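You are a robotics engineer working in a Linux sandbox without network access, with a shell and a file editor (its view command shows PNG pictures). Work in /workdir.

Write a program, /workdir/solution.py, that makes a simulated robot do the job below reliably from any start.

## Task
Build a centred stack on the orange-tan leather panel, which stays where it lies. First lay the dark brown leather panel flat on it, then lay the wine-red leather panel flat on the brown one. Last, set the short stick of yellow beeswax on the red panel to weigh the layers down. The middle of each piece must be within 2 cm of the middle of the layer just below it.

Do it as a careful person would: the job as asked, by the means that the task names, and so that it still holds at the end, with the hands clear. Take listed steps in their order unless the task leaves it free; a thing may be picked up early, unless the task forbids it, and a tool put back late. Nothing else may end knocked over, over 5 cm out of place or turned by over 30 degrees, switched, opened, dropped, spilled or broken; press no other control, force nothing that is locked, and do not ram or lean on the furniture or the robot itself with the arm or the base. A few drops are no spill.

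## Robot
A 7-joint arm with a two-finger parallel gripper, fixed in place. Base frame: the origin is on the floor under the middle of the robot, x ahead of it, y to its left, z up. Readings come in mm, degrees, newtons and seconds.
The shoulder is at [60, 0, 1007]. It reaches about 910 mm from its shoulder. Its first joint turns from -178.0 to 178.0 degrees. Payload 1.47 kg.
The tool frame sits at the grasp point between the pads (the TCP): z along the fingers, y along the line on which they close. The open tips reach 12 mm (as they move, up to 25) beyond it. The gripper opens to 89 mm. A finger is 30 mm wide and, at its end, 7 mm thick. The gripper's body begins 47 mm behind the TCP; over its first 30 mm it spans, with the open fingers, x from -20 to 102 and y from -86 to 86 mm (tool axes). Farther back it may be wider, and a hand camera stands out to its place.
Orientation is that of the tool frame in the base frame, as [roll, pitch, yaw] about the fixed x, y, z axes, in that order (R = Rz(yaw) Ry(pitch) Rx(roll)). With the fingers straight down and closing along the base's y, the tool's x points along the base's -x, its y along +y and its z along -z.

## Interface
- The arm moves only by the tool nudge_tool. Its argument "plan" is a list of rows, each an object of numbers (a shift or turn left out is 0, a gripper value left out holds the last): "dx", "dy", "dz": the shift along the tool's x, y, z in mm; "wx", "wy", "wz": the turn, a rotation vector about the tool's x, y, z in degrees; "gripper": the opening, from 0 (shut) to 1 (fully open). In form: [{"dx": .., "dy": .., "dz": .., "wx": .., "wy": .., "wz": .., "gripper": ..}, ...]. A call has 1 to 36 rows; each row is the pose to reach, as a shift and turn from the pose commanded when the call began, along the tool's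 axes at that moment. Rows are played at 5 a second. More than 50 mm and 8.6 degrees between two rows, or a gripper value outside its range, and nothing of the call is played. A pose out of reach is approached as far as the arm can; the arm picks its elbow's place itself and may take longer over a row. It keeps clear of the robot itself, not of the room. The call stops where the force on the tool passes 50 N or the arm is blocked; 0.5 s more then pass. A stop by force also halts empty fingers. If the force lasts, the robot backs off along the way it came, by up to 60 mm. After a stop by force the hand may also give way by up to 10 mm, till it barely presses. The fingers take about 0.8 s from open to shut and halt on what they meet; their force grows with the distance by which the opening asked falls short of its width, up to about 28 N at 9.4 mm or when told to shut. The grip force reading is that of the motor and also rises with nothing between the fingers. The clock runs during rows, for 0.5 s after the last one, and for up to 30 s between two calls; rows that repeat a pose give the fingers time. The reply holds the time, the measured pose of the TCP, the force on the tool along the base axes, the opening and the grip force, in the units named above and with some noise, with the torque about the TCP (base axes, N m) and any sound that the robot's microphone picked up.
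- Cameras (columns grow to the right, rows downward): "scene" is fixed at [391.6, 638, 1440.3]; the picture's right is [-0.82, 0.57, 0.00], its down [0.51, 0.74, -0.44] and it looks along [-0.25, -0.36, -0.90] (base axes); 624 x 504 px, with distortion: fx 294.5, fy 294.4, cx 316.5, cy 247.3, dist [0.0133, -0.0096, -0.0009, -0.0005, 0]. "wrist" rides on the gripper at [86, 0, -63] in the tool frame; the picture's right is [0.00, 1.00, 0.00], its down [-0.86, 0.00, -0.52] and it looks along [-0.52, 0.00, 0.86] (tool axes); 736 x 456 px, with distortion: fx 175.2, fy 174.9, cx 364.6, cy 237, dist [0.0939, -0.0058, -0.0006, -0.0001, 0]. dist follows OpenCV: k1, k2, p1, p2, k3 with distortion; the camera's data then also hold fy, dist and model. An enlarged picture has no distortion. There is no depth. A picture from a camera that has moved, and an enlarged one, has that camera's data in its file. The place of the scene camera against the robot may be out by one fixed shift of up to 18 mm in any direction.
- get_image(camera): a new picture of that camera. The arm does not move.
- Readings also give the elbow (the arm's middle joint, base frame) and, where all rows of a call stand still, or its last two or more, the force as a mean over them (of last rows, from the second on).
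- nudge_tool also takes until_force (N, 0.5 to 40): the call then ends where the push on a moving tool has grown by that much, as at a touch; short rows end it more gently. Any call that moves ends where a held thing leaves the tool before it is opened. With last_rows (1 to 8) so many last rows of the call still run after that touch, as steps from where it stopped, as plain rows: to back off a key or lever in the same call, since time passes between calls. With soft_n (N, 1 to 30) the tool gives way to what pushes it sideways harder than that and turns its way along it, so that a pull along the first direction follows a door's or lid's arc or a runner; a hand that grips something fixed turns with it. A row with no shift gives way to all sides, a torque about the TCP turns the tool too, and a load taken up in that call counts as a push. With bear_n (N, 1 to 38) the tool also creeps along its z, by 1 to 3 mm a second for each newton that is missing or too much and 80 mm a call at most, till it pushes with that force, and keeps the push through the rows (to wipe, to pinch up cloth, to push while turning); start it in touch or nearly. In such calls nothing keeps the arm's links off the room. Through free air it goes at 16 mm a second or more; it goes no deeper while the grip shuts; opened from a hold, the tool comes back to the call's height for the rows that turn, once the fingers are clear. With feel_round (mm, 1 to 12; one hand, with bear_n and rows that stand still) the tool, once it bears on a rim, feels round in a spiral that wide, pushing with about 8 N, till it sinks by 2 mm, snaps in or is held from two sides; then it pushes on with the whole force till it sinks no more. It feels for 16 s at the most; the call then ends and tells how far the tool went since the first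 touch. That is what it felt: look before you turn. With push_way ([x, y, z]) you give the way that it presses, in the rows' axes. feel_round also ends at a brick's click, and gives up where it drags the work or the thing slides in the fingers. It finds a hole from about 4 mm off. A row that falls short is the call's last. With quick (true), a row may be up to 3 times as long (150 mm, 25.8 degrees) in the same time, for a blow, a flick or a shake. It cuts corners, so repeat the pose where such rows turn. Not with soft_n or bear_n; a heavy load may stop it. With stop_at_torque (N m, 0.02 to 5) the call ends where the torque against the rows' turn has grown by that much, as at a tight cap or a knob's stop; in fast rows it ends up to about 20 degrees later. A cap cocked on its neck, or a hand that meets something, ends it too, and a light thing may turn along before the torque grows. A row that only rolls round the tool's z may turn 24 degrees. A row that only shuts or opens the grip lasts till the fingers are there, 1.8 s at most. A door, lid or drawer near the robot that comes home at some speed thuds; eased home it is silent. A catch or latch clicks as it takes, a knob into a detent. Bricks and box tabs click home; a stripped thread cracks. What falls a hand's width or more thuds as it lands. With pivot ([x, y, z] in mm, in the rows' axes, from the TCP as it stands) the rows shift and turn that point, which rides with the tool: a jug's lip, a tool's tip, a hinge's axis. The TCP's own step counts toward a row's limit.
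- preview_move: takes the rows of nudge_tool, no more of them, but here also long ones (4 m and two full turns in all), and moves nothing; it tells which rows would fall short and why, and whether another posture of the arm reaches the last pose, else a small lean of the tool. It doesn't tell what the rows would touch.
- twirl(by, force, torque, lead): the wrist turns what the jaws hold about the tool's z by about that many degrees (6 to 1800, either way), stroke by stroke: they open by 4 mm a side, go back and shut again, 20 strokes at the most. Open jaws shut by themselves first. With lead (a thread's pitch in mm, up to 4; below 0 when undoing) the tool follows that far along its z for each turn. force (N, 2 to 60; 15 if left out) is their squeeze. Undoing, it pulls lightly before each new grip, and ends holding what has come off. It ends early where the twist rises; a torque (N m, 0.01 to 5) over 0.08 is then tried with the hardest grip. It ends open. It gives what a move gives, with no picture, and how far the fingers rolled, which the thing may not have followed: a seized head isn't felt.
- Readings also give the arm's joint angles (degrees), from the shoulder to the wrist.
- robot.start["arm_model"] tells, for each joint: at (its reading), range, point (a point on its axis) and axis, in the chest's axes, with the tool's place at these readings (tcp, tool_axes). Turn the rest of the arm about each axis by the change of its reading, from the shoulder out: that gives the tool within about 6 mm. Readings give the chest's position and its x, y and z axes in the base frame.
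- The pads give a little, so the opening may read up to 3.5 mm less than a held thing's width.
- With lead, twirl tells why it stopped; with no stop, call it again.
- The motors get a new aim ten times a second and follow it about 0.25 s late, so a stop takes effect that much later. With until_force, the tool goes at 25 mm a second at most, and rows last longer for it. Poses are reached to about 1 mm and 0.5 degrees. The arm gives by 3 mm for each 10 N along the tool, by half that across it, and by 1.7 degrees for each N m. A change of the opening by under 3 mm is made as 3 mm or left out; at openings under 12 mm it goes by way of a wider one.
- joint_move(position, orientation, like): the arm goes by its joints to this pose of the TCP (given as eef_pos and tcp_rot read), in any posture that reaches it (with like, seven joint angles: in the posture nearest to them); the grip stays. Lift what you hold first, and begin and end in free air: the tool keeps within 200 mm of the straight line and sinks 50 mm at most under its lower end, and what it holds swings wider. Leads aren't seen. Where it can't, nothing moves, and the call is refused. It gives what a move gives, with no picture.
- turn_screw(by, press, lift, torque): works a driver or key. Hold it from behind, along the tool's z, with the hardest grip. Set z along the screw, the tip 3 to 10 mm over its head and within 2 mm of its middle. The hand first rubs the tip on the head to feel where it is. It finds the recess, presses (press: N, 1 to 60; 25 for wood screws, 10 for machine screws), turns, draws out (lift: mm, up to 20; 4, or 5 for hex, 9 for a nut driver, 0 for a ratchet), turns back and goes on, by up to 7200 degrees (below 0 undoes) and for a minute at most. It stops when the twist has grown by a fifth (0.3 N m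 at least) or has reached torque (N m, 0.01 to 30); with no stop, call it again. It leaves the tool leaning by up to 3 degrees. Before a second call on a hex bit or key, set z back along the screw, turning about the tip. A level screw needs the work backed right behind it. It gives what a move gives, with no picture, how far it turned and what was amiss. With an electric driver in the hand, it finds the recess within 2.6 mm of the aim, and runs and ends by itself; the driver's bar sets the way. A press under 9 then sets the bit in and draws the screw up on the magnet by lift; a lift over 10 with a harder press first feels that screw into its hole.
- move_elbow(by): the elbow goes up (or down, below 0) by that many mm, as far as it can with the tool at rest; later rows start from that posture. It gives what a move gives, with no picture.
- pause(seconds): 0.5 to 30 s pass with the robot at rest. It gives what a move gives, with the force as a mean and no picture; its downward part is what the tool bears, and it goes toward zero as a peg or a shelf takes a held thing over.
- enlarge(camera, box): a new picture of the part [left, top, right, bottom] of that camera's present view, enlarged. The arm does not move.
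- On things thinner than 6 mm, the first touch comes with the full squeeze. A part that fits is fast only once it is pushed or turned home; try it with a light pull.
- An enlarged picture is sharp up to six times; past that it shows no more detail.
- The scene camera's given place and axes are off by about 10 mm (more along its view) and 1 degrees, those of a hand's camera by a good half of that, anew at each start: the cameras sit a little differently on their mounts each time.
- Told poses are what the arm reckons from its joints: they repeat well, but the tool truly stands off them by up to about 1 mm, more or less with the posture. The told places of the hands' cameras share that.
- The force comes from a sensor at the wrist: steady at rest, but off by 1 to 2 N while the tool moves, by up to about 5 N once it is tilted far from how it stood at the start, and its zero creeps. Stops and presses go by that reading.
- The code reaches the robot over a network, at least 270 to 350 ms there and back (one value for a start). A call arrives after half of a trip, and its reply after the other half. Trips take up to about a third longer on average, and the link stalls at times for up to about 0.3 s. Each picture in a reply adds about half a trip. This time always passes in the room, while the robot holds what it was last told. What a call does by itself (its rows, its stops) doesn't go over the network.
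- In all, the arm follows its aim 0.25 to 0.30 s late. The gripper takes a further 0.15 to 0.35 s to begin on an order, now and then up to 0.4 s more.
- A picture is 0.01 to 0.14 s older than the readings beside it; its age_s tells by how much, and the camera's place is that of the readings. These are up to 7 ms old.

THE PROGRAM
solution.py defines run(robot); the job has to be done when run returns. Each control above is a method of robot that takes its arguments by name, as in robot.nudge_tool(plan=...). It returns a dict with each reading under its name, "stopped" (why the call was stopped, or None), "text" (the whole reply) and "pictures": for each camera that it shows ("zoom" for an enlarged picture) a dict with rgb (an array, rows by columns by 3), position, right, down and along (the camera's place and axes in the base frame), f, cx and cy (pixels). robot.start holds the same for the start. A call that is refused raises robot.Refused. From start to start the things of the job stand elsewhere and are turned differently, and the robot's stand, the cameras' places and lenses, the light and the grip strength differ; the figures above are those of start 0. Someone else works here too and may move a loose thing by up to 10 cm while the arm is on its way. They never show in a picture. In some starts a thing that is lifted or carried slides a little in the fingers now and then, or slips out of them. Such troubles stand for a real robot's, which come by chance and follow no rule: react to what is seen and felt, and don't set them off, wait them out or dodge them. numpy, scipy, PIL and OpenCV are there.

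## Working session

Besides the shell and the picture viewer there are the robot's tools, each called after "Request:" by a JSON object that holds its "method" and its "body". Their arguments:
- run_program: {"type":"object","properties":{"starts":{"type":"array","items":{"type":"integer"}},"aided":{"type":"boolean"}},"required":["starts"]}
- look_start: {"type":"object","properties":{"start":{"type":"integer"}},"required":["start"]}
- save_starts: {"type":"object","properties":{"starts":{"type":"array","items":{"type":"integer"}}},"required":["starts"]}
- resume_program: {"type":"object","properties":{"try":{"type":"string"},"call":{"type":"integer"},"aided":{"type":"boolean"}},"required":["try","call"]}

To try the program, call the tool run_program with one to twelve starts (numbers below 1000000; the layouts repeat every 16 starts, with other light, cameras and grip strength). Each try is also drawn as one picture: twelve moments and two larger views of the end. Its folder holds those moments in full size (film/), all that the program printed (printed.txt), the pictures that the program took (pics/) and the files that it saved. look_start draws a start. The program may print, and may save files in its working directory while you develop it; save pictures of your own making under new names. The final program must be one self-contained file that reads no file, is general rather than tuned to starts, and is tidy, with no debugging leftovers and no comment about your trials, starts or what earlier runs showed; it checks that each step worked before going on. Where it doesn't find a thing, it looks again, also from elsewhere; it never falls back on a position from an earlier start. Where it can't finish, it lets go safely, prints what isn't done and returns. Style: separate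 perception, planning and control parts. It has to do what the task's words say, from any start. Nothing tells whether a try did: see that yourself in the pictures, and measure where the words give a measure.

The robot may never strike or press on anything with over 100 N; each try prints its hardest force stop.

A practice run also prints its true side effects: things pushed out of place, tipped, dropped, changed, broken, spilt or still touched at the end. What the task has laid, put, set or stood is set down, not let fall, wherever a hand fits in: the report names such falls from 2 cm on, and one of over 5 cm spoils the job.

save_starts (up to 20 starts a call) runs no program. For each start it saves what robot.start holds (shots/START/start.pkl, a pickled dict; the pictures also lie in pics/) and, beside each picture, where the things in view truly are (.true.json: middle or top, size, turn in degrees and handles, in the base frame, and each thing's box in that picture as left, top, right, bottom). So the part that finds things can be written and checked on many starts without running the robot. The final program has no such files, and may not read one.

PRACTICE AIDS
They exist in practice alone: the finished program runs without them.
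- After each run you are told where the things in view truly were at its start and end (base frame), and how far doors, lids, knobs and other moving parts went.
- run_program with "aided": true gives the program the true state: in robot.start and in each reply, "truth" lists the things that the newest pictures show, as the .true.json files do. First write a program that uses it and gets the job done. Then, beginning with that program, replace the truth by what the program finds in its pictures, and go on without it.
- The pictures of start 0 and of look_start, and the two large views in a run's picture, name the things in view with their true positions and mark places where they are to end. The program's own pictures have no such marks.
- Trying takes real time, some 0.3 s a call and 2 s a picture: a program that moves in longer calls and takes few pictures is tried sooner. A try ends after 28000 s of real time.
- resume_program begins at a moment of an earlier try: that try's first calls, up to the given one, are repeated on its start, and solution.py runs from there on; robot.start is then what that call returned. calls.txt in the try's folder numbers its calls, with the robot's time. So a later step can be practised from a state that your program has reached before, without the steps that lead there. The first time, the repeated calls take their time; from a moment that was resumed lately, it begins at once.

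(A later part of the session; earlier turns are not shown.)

Request:
{"method": "run_program", "body": {"starts": [2000,2001,2002,2003,2004,2005,2006,2007]}}

```text
start 2000: the program ran to its end; ended at 164 s after 72 calls; force stops 0; side effects: none; picture: runs/028_start2000/film.png
truly, at the start (base frame, mm): stiff leather panel middle [496.0, 363.0, 761.0], turned 176.0 degrees; stiff leather panel middle [607.0, 440.0, 761.0], turned -106.0 degrees; stiff leather panel middle [669.0, 235.0, 761.0], turned -175.0 degrees; beeswax block middle [382.0, 441.0, 770.0], turned -8.0 degrees; felt dauber middle [385.0, 362.0, 787.0], turned 180.0 degrees; nail brush middle [385.0, 232.0, 777.0], turned -90.0 degrees
truly, at the end (base frame, mm): stiff leather panel middle [609.0, 439.0, 764.0], turned 74.0 degrees; stiff leather panel middle [607.0, 440.0, 761.0], turned -106.0 degrees; stiff leather panel middle [610.0, 438.0, 767.0], turned 74.0 degrees; beeswax block middle [609.0, 438.0, 779.0], turned -16.0 degrees; zip tape middle [759.0, 391.0, 762.0], turned to 0.0 degrees (shut 0.0, open 100.0); stiff leather panel middle [585.0, 282.0, 761.0], turned 178.0 degrees; zip tape middle [756.0, 330.0, 761.0], turned to 0.0 degrees (shut 0.0, open 100.0); zip pull middle [833.0, 452.0, 765.0], turned to -0.0 degrees (shut 0.0, open 165.0); felt dauber middle [385.0, 362.0, 787.0], turned 180.0 degrees; zip tape middle [849.0, 406.0, 763.0], turned to 0.4 degrees (shut 0.0, open 100.0); zip tape middle [883.0, 428.0, 764.0], turned to 0.9 degrees (shut 0.0, open 100.0); empty bobbin middle [600.0, 152.0, 766.0], turned 180.0 degrees; empty bobbin middle [550.0, 152.0, 766.0], turned -140.0 degrees; nail brush middle [385.0, 232.0,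 777.0], turned -90.0 degrees; empty bobbin middle [500.0, 152.0, 766.0], turned -100.0 degrees; zip tape middle [735.0, 153.0, 762.0], turned to 0.0 degrees (shut 0.0, open 100.0)
truly, parts that move: zip pull turns from 0 (shut) to 165 (open) degrees: -0 at the start, -0 to -0 on the way, -0 at the end; zip tape turns from 0 (shut) to 100 (open) degrees: 0 at the start, 0 to 0 on the way, 0 at the end; zip slider slides from 0 (shut) to 312 (open) mm: -0 at the start, -0 to -0 on the way, -0 at the end; zip tape turns from 0 (shut) to 100 (open) degrees: 0 at the start, 0 to 0 on the way, 0 at the end; zip tape turns from 0 (shut) to 100 (open) degrees: -0 at the start, -0 to -0 on the way, -0 at the end; zip tape turns from 0 (shut) to 100 (open) degrees: -0 at the start, -0 to -0 on the way, -0 at the end; zip tape turns from 0 (shut) to 100 (open) degrees: 0 at the start, 0 to 0 on the way, 0 at the end; zip tape turns from 0 (shut) to 100 (open) degrees: -0 at the start, -0 to -0 on the way, -0 at the end
The brown panel lies 2 mm off the middle of the orange panel.
The red panel lies 1 mm off the middle of the brown panel.
The beeswax lies 2 mm off the middle of the red panel.

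start 2001: the program ran to its end; ended at 162 s after 74 calls; force stops 0; side effects: none; picture: runs/028_start2001/film.png
truly, at the start (base frame, mm): stiff leather panel middle [144.0, 556.0, 761.0], turned -139.0 degrees; stiff leather panel middle [245.0, 693.0, 761.0], turned -132.0 degrees; stiff leather panel middle [377.0, 559.0, 761.0], turned -130.0 degrees; beeswax block middle [30.0, 528.0, 770.0], turned -124.0 degrees; felt dauber middle [186.0, 359.0, 787.0], turned -135.0 degrees; stiff leather panel middle [384.0, 443.0, 761.0], turned -137.0 degrees; nail brush middle [278.0, 267.0, 777.0], turned -45.0 degrees; zip tape middle [373.0, 686.0, 762.0], turned to -0.0 degrees (shut 0.0, open 100.0); zip tape middle [336.0, 733.0, 761.0], turned to 0.0 degrees (shut 0.0, open 100.0); two-way coil zip middle [408.0, 638.0, 764.0], turned -135.0 degrees; zip tape middle [295.0, 778.0, 762.0], turned to 0.0 degrees (shut 0.0, open 100.0); zip tape middle [447.0, 593.0, 762.0], turned to 0.0 degrees (shut 0.0, open 100.0); fine metal zip middle [393.0, 722.0, 764.0], turned -135.0 degrees; zip tape middle [349.0, 767.0, 763.0], turned to -0.0 degrees (shut 0.0, open 100.0); zip tape middle [429.0, 672.0, 765.0], turned to -0.1 degrees (shut 0.0, open 100.0); zip tape middle [452.0, 631.0, 761.0], turned to 0.0 degrees (shut 0.0, open 100.0)
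truly, at the end (base frame, mm): stiff leather panel middle [245.0, 692.0, 764.0], turned -132.0 degrees; stiff leather panel middle [245.0, 693.0, 761.0], turned -132.0 degrees; stiff leather panel middle [245.0, 693.0, 767.0], turned -132.0 degrees; beeswax block middle [248.0, 691.0, 779.0], turned -52.0 degrees; zip pull middle [306.0, 768.0, 765.0], turned to -0.0 degrees (shut 0.0, open 165.0); zip tape middle [336.0, 733.0, 761.0], turned to 0.0 degrees (shut 0.0, open 100.0); zip slider middle [298.0, 776.0, 762.0], slid to -0.0 (shut 0.0, open 312.0); zip tape middle [295.0, 778.0, 762.0], turned to 0.0 degrees (shut 0.0, open 100.0); zip tape middle [373.0, 686.0, 762.0], turned to -0.0 degrees (shut 0.0, open 100.0); zip tape middle [349.0, 767.0, 763.0], turned to -0.0 degrees (shut 0.0, open 100.0); zip tape middle [302.0, 817.0, 764.0], turned to 0.0 degrees (shut 0.0, open 100.0); fine metal zip middle [393.0, 722.0, 764.0], turned -135.0 degrees; zip tape middle [362.0, 785.0, 762.0], turned to 0.0 degrees (shut 0.0, open 100.0); two-way coil zip middle [408.0, 638.0, 764.0], turned -135.0 degrees; zip tape middle [403.0, 739.0, 762.0], turned to -0.0 degrees (shut 0.0, open 100.0); zip tape middle [322.0, 831.0, 763.0], turned to -0.0 degrees (shut 0.0, open 100.0)
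truly, parts that move: zip tape turns from 0 (shut) to 100 (open) degrees: -0 at the start, -0 to -0 on the way, -0 at the end; zip tape turns from 0 (shut) to 100 (open) degrees: 0 at the start, 0 to 0 on the way, 0 at the end; zip tape turns from 0 (shut) to 100 (open) degrees: 0 at the start, 0 to 0 on the way, 0 at the end; zip tape turns from 0 (shut) to 100 (open) degrees: 0 at the start, 0 to 0 on the way, 0 at the end; zip tape turns from 0 (shut) to 100 (open) degrees: -0 at the start, -0 to -0 on the way, -0 at the end; zip tape turns from 0 (shut) to 100 (open) degrees: -0.1 at the start, -0.1 to -0.1 on the way, -0.1 at the end; zip tape turns from 0 (shut) to 100 (open) degrees: 0 at the start, 0 to 0 on the way, 0 at the end; zip tape turns from 0 (shut) to 100 (open) degrees: 0 at the start, 0 to 0 on the way, 0 at the end
The brown panel lies 0 mm off the middle of the orange panel.
The red panel lies 0 mm off the middle of the brown panel.
The beeswax lies 5 mm off the middle of the red panel.

start 2002: the program ran to its end; ended at 158 s after 72 calls; force stops 0; side effects: none; picture: runs/028_start2002/film.png
truly, at the start (base frame, mm): stiff leather panel middle [186.0, 500.0, 761.0], turned -139.0 degrees; stiff leather panel middle [158.0, 747.0, 761.0], turned 117.0 degrees; stiff leather panel middle [432.0, 510.0, 761.0], turned -130.0 degrees; beeswax block middle [39.0, 556.0, 770.0], turned -118.0 degrees; nail brush middle [216.0, 329.0, 777.0], turned -45.0 degrees; empty bobbin middle [353.0, 354.0, 766.0], turned -55.0 degrees; empty bobbin middle [389.0, 389.0, 766.0], turned -95.0 degrees; empty bobbin middle [424.0, 424.0, 766.0], turned -135.0 degrees; job card middle [447.0, 306.0, 761.0], turned -131.0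 degrees; felt dauber middle [124.0, 421.0, 787.0], turned -135.0 degrees; stiff leather panel middle [322.0, 506.0, 761.0], turned -137.0 degrees; ink pad middle [435.0, 152.0, 768.0], turned -135.0 degrees; rubber stamp middle [566.0, 255.0, 799.0], turned -55.0 degrees; zip tape middle [491.0, 534.0, 763.0], turned to -0.0 degrees (shut 0.0, open 100.0); zip tape middle [449.0, 584.0, 762.0], turned to -0.0 degrees (shut 0.0, open 100.0); zip tape middle [411.0, 628.0, 762.0], turned to 0.0 degrees (shut 0.0, open 100.0)
truly, at the end (base frame, mm): stiff leather panel middle [157.0, 748.0, 764.0], turned 117.0 degrees; stiff leather panel middle [156.0, 748.0, 767.0], turned -63.0 degrees; beeswax block middle [155.0, 748.0, 779.0], turned -123.0 degrees; zip tape middle [260.0, 813.0, 762.0], turned to 0.0 degrees (shut 0.0, open 100.0); zip slider middle [262.0, 811.0, 762.0], slid to 0.0 (shut 0.0, open 312.0); zip pull middle [270.0, 803.0, 765.0], turned to -0.0 degrees (shut 0.0, open 165.0); zip tape middle [300.0, 768.0, 761.0], turned to 0.0 degrees (shut 0.0, open 100.0); zip tape middle [266.0, 852.0, 764.0], turned to 0.0 degrees (shut 0.0, open 100.0); zip tape middle [313.0, 803.0, 763.0], turned to -0.0 degrees (shut 0.0, open 100.0); zip pull middle [268.0, 883.0, 765.0], turned to -0.0 degrees (shut 0.0, open 165.0); zip slider middle [275.0, 875.0, 762.0], slid to -0.0 (shut 0.0, open 364.0); zip tape middle [286.0, 866.0, 763.0], turned to -0.0 degrees (shut 0.0, open 100.0); zip tape middle [326.0, 820.0, 762.0], turned to 0.0 degrees (shut 0.0, open 100.0); zip tape middle [337.0, 721.0, 762.0], turned to -0.0 degrees (shut 0.0, open 100.0); zip tape middle [293.0, 883.0, 761.0], turned to -0.0 degrees (shut 0.0, open 100.0); zip slider middle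 [279.0, 898.0, 762.0], slid to 0.0 (shut 0.0, open 403.0)
truly, parts that move: zip tape turns from 0 (shut) to 100 (open) degrees: -0 at the start, -0 to -0 on the way, -0 at the end; zip tape turns from 0 (shut) to 100 (open) degrees: -0 at the start, -0 to -0 on the way, -0 at the end; zip tape turns from 0 (shut) to 100 (open) degrees: 0 at the start, 0 to 0 on the way, 0 at the end; zip tape turns from 0 (shut) to 100 (open) degrees: -0 at the start, -0 to -0 on the way, -0 at the end; zip tape turns from 0 (shut) to 100 (open) degrees: 0 at the start, 0 to 0 on the way, 0 at the end; zip pull turns from 0 (shut) to 165 (open) degrees: -0 at the start, -0 to -0 on the way, -0 at the end; zip tape turns from 0 (shut) to 100 (open) degrees: -0.1 at the start, -0.1 to -0.1 on the way, -0.1 at the end; zip pull turns from 0 (shut) to 165 (open) degrees: -0 at the start, -0 to -0 on the way, -0 at the end
The brown panel lies 1 mm off the middle of the orange panel.
The red panel lies 1 mm off the middle of the brown panel.
The beeswax lies 2 mm off the middle of the red panel.

start 2003: the program ran to its end; ended at 173 s after 85 calls; force stops 0; side effects: none; picture: runs/028_start2003/film.png
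truly, at the start (base frame, mm): stiff leather panel middle [112.0, 485.0, 761.0], turned -139.0 degrees; stiff leather panel middle [214.0, 571.0, 761.0], turned -11.0 degrees; stiff leather panel middle [267.0, 325.0, 761.0], turned -130.0 degrees; beeswax block middle [-5.0, 445.0, 770.0], turned -174.0 degrees; felt dauber middle [142.0, 332.0, 787.0], turned -135.0 degrees; nail brush middle [234.0, 240.0, 777.0], turned -45.0 degrees; stiff leather panel middle [340.0, 417.0, 761.0], turned -137.0 degrees
truly, at the end (base frame, mm): stiff leather panel middle [215.0, 573.0, 764.0], turned 169.0 degrees; stiff leather panel middle [214.0, 571.0, 761.0], turned -11.0 degrees; stiff leather panel middle [210.0, 574.0, 767.0], turned 172.0 degrees; beeswax block middle [212.0, 574.0, 779.0], turned 112.0 degrees; zip pull middle [305.0, 697.0, 765.0], turned to -0.0 degrees (shut 0.0, open 165.0); zip tape middle [336.0, 662.0, 761.0], turned to 0.0 degrees (shut 0.0, open 100.0); zip slider middle [298.0, 705.0, 762.0], slid to -0.0 (shut 0.0, open 312.0); zip tape middle [295.0, 707.0, 762.0], turned to 0.0 degrees (shut 0.0, open 100.0); zip tape middle [373.0, 615.0, 762.0], turned to -0.0 degrees (shut 0.0, open 100.0); zip tape middle [349.0, 697.0, 763.0], turned to -0.0 degrees (shut 0.0, open 100.0); zip tape middle [301.0, 746.0, 764.0], turned to 0.0 degrees (shut 0.0, open 100.0); two-way coil zip middle [408.0, 568.0, 764.0], turned -135.0 degrees; stiff leather panel middle [340.0, 417.0, 761.0], turned -137.0 degrees; zip tape middle [322.0, 760.0, 763.0], turned to -0.0 degrees (shut 0.0, open 100.0); zip tape middle [429.0, 602.0, 765.0], turned to -0.1 degrees (shut 0.0, open 100.0); zip slider middle [311.0, 769.0, 762.0], slid to -0.0 (shut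 0.0, open 364.0)
truly, parts that move: zip tape turns from 0 (shut) to 100 (open) degrees: 0 at the start, 0 to 0 on the way, 0 at the end; zip pull turns from 0 (shut) to 165 (open) degrees: -0 at the start, -0 to -0 on the way, -0 at the end; zip tape turns from 0 (shut) to 100 (open) degrees: -0 at the start, -0 to -0 on the way, -0 at the end; zip slider slides from 0 (shut) to 312 (open) mm: -0 at the start, -0 to -0 on the way, -0 at the end; zip tape turns from 0 (shut) to 100 (open) degrees: 0 at the start, 0 to 0 on the way, 0 at the end; zip tape turns from 0 (shut) to 100 (open) degrees: 0 at the start, 0 to 0 on the way, 0 at the end; zip tape turns from 0 (shut) to 100 (open) degrees: -0.1 at the start, -0.1 to -0.1 on the way, -0.1 at the end; zip tape turns from 0 (shut) to 100 (open) degrees: -0 at the start, -0 to -0 on the way, -0 at the end
The brown panel lies 2 mm off the middle of the orange panel.
The red panel lies 4 mm off the middle of the brown panel.
The beeswax lies 1 mm off the middle of the red panel.

start 2004: the program ran to its end; ended at 166 s after 75 calls; force stops 0; side effects: none; picture: runs/028_start2004/film.png
truly, at the start (base frame, mm): stiff leather panel middle [207.0, 770.0, 761.0], turned -139.0 degrees; stiff leather panel middle [307.0, 669.0, 761.0], turned 75.0 degrees; stiff leather panel middle [255.0, 530.0, 761.0], turned -130.0 degrees; beeswax block middle [105.0, 587.0, 770.0], turned -177.0 degrees; felt dauber middle [204.0, 412.0, 787.0], turned -135.0 degrees; nail brush middle [296.0, 320.0, 777.0], turned -45.0 degrees
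truly, at the end (base frame, mm): stiff leather panel middle [310.0, 669.0, 764.0], turned 75.0 degrees; stiff leather panel middle [307.0, 669.0, 761.0], turned 75.0 degrees; stiff leather panel middle [310.0, 669.0, 767.0], turned -105.0 degrees; beeswax block middle [312.0, 671.0, 779.0], turned 165.0 degrees; zip tape middle [408.0, 721.0, 762.0], turned to -0.0 degrees (shut 0.0, open 100.0); zip tape middle [371.0, 768.0, 761.0], turned to 0.0 degrees (shut 0.0, open 100.0); two-way coil zip middle [443.0, 674.0, 764.0], turned -135.0 degrees; zip pull middle [341.0, 803.0, 765.0], turned to -0.0 degrees (shut 0.0, open 165.0); fine metal zip middle [428.0, 758.0, 764.0], turned -135.0 degrees; zip slider middle [333.0, 811.0, 762.0], slid to -0.0 (shut 0.0, open 312.0); zip tape middle [331.0, 813.0, 762.0], turned to 0.0 degrees (shut 0.0, open 100.0); zip pull middle [466.0, 709.0, 768.0], turned to -0.0 degrees (shut 0.0, open 165.0); zip tape middle [464.0, 708.0, 765.0], turned to -0.1 degrees (shut 0.0, open 100.0); zip tape middle [384.0, 803.0, 763.0], turned to -0.0 degrees (shut 0.0, open 100.0); zip slider middle [470.0, 703.0, 765.0], slid to 0.0 (shut 0.0, open 176.0); zip pull middle [476.0, 674.0, 765.0], turned to -0.0 degrees (shut 0.0, open 165.0)
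truly, parts that move: zip tape turns from 0 (shut) to 100 (open) degrees: 0 at the start, 0 to 0 on the way, 0 at the end; zip tape turns from 0 (shut) to 100 (open) degrees: 0 at the start, 0 to 0 on the way, 0 at the end; zip tape turns from 0 (shut) to 100 (open) degrees: -0 at the start, -0 to -0 on the way, -0 at the end; zip tape turns from 0 (shut) to 100 (open) degrees: -0 at the start, -0 to -0 on the way, -0 at the end; zip tape turns from 0 (shut) to 100 (open) degrees: 0 at the start, 0 to 0 on the way, 0 at the end; zip tape turns from 0 (shut) to 100 (open) degrees: 0 at the start, 0 to 0 on the way, 0 at the end; zip tape turns from 0 (shut) to 100 (open) degrees: -0 at the start, -0 to -0 on the way, -0 at the end; zip tape turns from 0 (shut) to 100 (open) degrees: -0 at the start, -0 to -0 on the way, -0 at the end
The brown panel lies 2 mm off the middle of the orange panel.
The red panel lies 2 mm off the middle of the brown panel.
The beeswax lies 1 mm off the middle of the red panel.

start 2005: the program ran to its end; ended at 155 s after 72 calls; force stops 0; side effects: none; picture: runs/028_start2005/film.png
truly, at the start (base frame, mm): stiff leather panel middle [525.0, 219.0, 761.0], turned 176.0 degrees; stiff leather panel middle [464.0, 364.0, 761.0], turned 80.0 degrees; stiff leather panel middle [438.0, 98.0, 761.0], turned -175.0 degrees; beeswax block middle [311.0, 406.0, 770.0], turned -78.0 degrees; felt dauber middle [335.0, 162.0, 787.0], turned 180.0 degrees; nail brush middle [335.0, 32.0, 777.0], turned -90.0 degrees; stiff leather panel middle [535.0, 82.0, 761.0], turned 178.0 degrees; empty bobbin middle [450.0, -48.0, 766.0], turned -100.0 degrees; empty bobbin middle [500.0, -48.0, 766.0], turned -140.0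 degrees; empty bobbin middle [550.0, -48.0, 766.0], turned 180.0 degrees; job card middle [482.0, -147.0, 761.0], turned -176.0 degrees; zip tape middle [680.0, 95.0, 762.0], turned to -0.0 degrees (shut 0.0, open 100.0); zip tape middle [685.0, 153.0, 762.0], turned to 0.0 degrees (shut 0.0, open 100.0); zip tape middle [675.0, 31.0, 763.0], turned to -0.0 degrees (shut 0.0, open 100.0); two-way coil zip middle [690.0, 213.0, 764.0], turned -180.0 degrees; gold-toothed zip middle [713.0, 118.0, 762.0], turned -180.0 degrees
truly, at the end (base frame, mm): stiff leather panel middle [464.0, 364.0, 764.0], turned 80.0 degrees; stiff leather panel middle [464.0, 364.0, 761.0], turned 80.0 degrees; stiff leather panel middle [464.0, 363.0, 767.0], turned -100.0 degrees; beeswax block middle [465.0, 364.0, 779.0], turned -10.0 degrees; felt dauber middle [335.0, 162.0, 787.0], turned 180.0 degrees; zip pull middle [709.0, 377.0, 765.0], turned to -0.0 degrees (shut 0.0, open 165.0); zip tape middle [706.0, 331.0, 761.0], turned to 0.0 degrees (shut 0.0, open 100.0); zip slider middle [709.0, 388.0, 762.0], slid to -0.0 (shut 0.0, open 312.0); zip tape middle [709.0, 391.0, 762.0], turned to 0.0 degrees (shut 0.0, open 100.0); zip tape middle [699.0, 271.0, 762.0], turned to -0.0 degrees (shut 0.0, open 100.0); two-way coil zip middle [690.0, 213.0, 764.0], turned -180.0 degrees; zip tape middle [739.0, 346.0, 763.0], turned to -0.0 degrees (shut 0.0, open 100.0); zip tape middle [741.0, 414.0, 764.0], turned to 0.0 degrees (shut 0.0, open 100.0); fine metal zip middle [739.0, 283.0, 764.0], turned -180.0 degrees; stiff leather panel middle [535.0, 82.0, 761.0], turned 178.0 degrees; zip tape middle [761.0, 349.0, 762.0], turned to 0.0 degrees (shut 0.0, open 100.0)
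truly, parts that move: zip tape turns from 0 (shut) to 100 (open) degrees: -0 at the start, -0 to -0 on the way, -0 at the end; zip tape turns from 0 (shut) to 100 (open) degrees: 0 at the start, 0 to 0 on the way, 0 at the end; zip tape turns from 0 (shut) to 100 (open) degrees: -0 at the start, -0 to -0 on the way, -0 at the end; zip tape turns from 0 (shut) to 100 (open) degrees: -0 at the start, -0 to -0 on the way, -0 at the end; zip tape turns from 0 (shut) to 100 (open) degrees: 0 at the start, 0 to 0 on the way, 0 at the end; zip pull turns from 0 (shut) to 165 (open) degrees: -0 at the start, -0 to -0 on the way, -0 at the end; zip slider slides from 0 (shut) to 312 (open) mm: -0 at the start, -0 to -0 on the way, -0 at the end; zip tape turns from 0 (shut) to 100 (open) degrees: 0 at the start, 0 to 0 on the way, 0 at the end
The brown panel lies 0 mm off the middle of the orange panel.
The red panel lies 0 mm off the middle of the brown panel.
The beeswax lies 3 mm off the middle of the red panel.

start 2006: the program ran to its end; ended at 197 s after 98 calls; force stops 0; side effects: none; picture: runs/028_start2006/film.png
truly, at the start (base frame, mm): stiff leather panel middle [162.0, 627.0, 761.0], turned -139.0 degrees; stiff leather panel middle [280.0, 710.0, 761.0], turned -153.0 degrees; stiff leather panel middle [295.0, 433.0, 761.0], turned -130.0 degrees; beeswax block middle [164.0, 484.0, 770.0], turned 43.0 degrees; nail brush middle [281.0, 334.0, 777.0], turned -45.0 degrees; felt dauber middle [189.0, 426.0, 787.0], turned -135.0 degrees; empty bobbin middle [419.0, 359.0, 766.0], turned -55.0 degrees; empty bobbin middle [455.0, 394.0, 766.0], turned -95.0 degrees; stiff leather panel middle [387.0, 511.0, 761.0], turned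 -137.0 degrees; empty bobbin middle [490.0, 429.0, 766.0], turned -135.0 degrees; job card middle [512.0, 311.0, 761.0], turned -131.0 degrees; ink pad middle [500.0, 157.0, 768.0], turned -135.0 degrees
truly, at the end (base frame, mm): stiff leather panel middle [280.0, 710.0, 761.0], turned -153.0 degrees; stiff leather panel middle [280.0, 709.0, 767.0], turned -153.0 degrees; beeswax block middle [280.0, 710.0, 779.0], turned 87.0 degrees; zip pull middle [376.0, 768.0, 765.0], turned to -0.0 degrees (shut 0.0, open 165.0); zip tape middle [366.0, 778.0, 762.0], turned to 0.0 degrees (shut 0.0, open 100.0); zip slider middle [368.0, 776.0, 762.0], slid to -0.0 (shut 0.0, open 312.0); zip tape middle [406.0, 733.0, 761.0], turned to 0.0 degrees (shut 0.0, open 100.0); zip tape middle [372.0, 817.0, 764.0], turned to 0.0 degrees (shut 0.0, open 100.0); zip tape middle [419.0, 767.0, 763.0], turned to -0.0 degrees (shut 0.0, open 100.0); zip pull middle [374.0, 848.0, 765.0], turned to -0.0 degrees (shut 0.0, open 165.0); zip slider middle [381.0, 840.0, 762.0], slid to -0.0 (shut 0.0, open 364.0); zip tape middle [392.0, 831.0, 763.0], turned to -0.0 degrees (shut 0.0, open 100.0); zip tape middle [432.0, 785.0, 762.0], turned to 0.0 degrees (shut 0.0, open 100.0); zip tape middle [443.0, 686.0, 762.0], turned to -0.0 degrees (shut 0.0, open 100.0); zip tape middle [399.0, 847.0, 761.0], turned to -0.0 degrees (shut 0.0, open 100.0); zip slider middle [386.0, 862.0, 762.0], slid to 0.0 (shut 0.0, open 403.0)
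truly, parts that move: zip pull turns from 0 (shut) to 165 (open) degrees: -0 at the start, -0 to -0 on the way, -0 at the end; zip tape turns from 0 (shut) to 100 (open) degrees: 0 at the start, 0 to 0 on the way, 0 at the end; zip slider slides from 0 (shut) to 312 (open) mm: -0 at the start, -0 to -0 on the way, -0 at the end; zip tape turns from 0 (shut) to 100 (open) degrees: 0 at the start, 0 to 0 on the way, 0 at the end; zip tape turns from 0 (shut) to 100 (open) degrees: -0 at the start, -0 to -0 on the way, -0 at the end; zip tape turns from 0 (shut) to 100 (open) degrees: -0 at the start, -0 to -0 on the way, -0 at the end; zip tape turns from 0 (shut) to 100 (open) degrees: 0 at the start, 0 to 0 on the way, 0 at the end; zip tape turns from 0 (shut) to 100 (open) degrees: 0 at the start, 0 to 0 on the way, 0 at the end
The brown panel lies 1 mm off the middle of the orange panel.
The red panel lies 0 mm off the middle of the brown panel.
The beeswax lies 2 mm off the middle of the red panel.

start 2007: the program ran to its end; ended at 196 s after 92 calls; force stops 0; side effects: none; picture: runs/028_start2007/film.png
truly, at the start (base frame, mm): stiff leather panel middle [252.0, 617.0, 761.0], turned -139.0 degrees; stiff leather panel middle [314.0, 680.0, 761.0], turned 39.0 degrees; stiff leather panel middle [293.0, 421.0, 761.0], turned -130.0 degrees; beeswax block middle [88.0, 604.0, 770.0], turned 22.0 degrees; ink pad middle [482.0, 176.0, 768.0], turned -135.0 degrees; job card middle [493.0, 330.0, 761.0], turned -131.0 degrees; empty bobbin middle [401.0, 377.0, 766.0], turned -55.0 degrees; nail brush middle [263.0, 352.0, 777.0], turned -45.0 degrees; rubber stamp middle [613.0, 278.0, 799.0], turned -55.0 degrees; empty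 bobbin middle [436.0, 412.0, 766.0], turned -95.0 degrees; empty bobbin middle [472.0, 448.0, 766.0], turned -135.0 degrees; felt dauber middle [171.0, 444.0, 787.0], turned -135.0 degrees; stiff leather panel middle [369.0, 529.0, 761.0], turned -137.0 degrees
truly, at the end (base frame, mm): stiff leather panel middle [314.0, 681.0, 764.0], turned -142.0 degrees; stiff leather panel middle [314.0, 680.0, 761.0], turned 39.0 degrees; stiff leather panel middle [312.0, 681.0, 767.0], turned 38.0 degrees; beeswax block middle [313.0, 678.0, 779.0], turned 77.0 degrees; zip tape middle [371.0, 768.0, 761.0], turned to 0.0 degrees (shut 0.0, open 100.0); zip tape middle [408.0, 721.0, 762.0], turned to -0.0 degrees (shut 0.0, open 100.0); zip pull middle [341.0, 803.0, 765.0], turned to -0.0 degrees (shut 0.0, open 165.0); zip slider middle [333.0, 811.0, 762.0], slid to -0.0 (shut 0.0, open 312.0); zip tape middle [330.0, 813.0, 762.0], turned to 0.0 degrees (shut 0.0, open 100.0); fine metal zip middle [428.0, 758.0, 764.0], turned -135.0 degrees; zip tape middle [384.0, 803.0, 763.0], turned to -0.0 degrees (shut 0.0, open 100.0); two-way coil zip middle [443.0, 674.0, 764.0], turned -135.0 degrees; zip pull middle [466.0, 709.0, 768.0], turned to -0.0 degrees (shut 0.0, open 165.0); zip tape middle [464.0, 708.0, 765.0], turned to -0.1 degrees (shut 0.0, open 100.0); zip tape middle [438.0, 774.0, 762.0], turned to -0.0 degrees (shut 0.0, open 100.0); zip slider middle [470.0, 704.0, 765.0], slid to 0.0 (shut 0.0, open 176.0)
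truly, parts that move: zip tape turns from 0 (shut) to 100 (open) degrees: 0 at the start, 0 to 0 on the way, 0 at the end; zip tape turns from 0 (shut) to 100 (open) degrees: -0 at the start, -0 to -0 on the way, -0 at the end; zip pull turns from 0 (shut) to 165 (open) degrees: -0 at the start, -0 to -0 on the way, -0 at the end; zip slider slides from 0 (shut) to 312 (open) mm: -0 at the start, -0 to -0 on the way, -0 at the end; zip tape turns from 0 (shut) to 100 (open) degrees: 0 at the start, 0 to 0 on the way, 0 at the end; zip tape turns from 0 (shut) to 100 (open) degrees: -0 at the start, -0 to -0 on the way, -0 at the end; zip tape turns from 0 (shut) to 100 (open) degrees: -0.1 at the start, -0.1 to -0.1 on the way, -0.1 at the end; zip pull turns from 0 (shut) to 165 (open) degrees: -0 at the start, -0 to -0 on the way, -0 at the end
The brown panel lies 1 mm off the middle of the orange panel.
The red panel lies 1 mm off the middle of the brown panel.
The beeswax lies 5 mm off the middle of the red panel.
```

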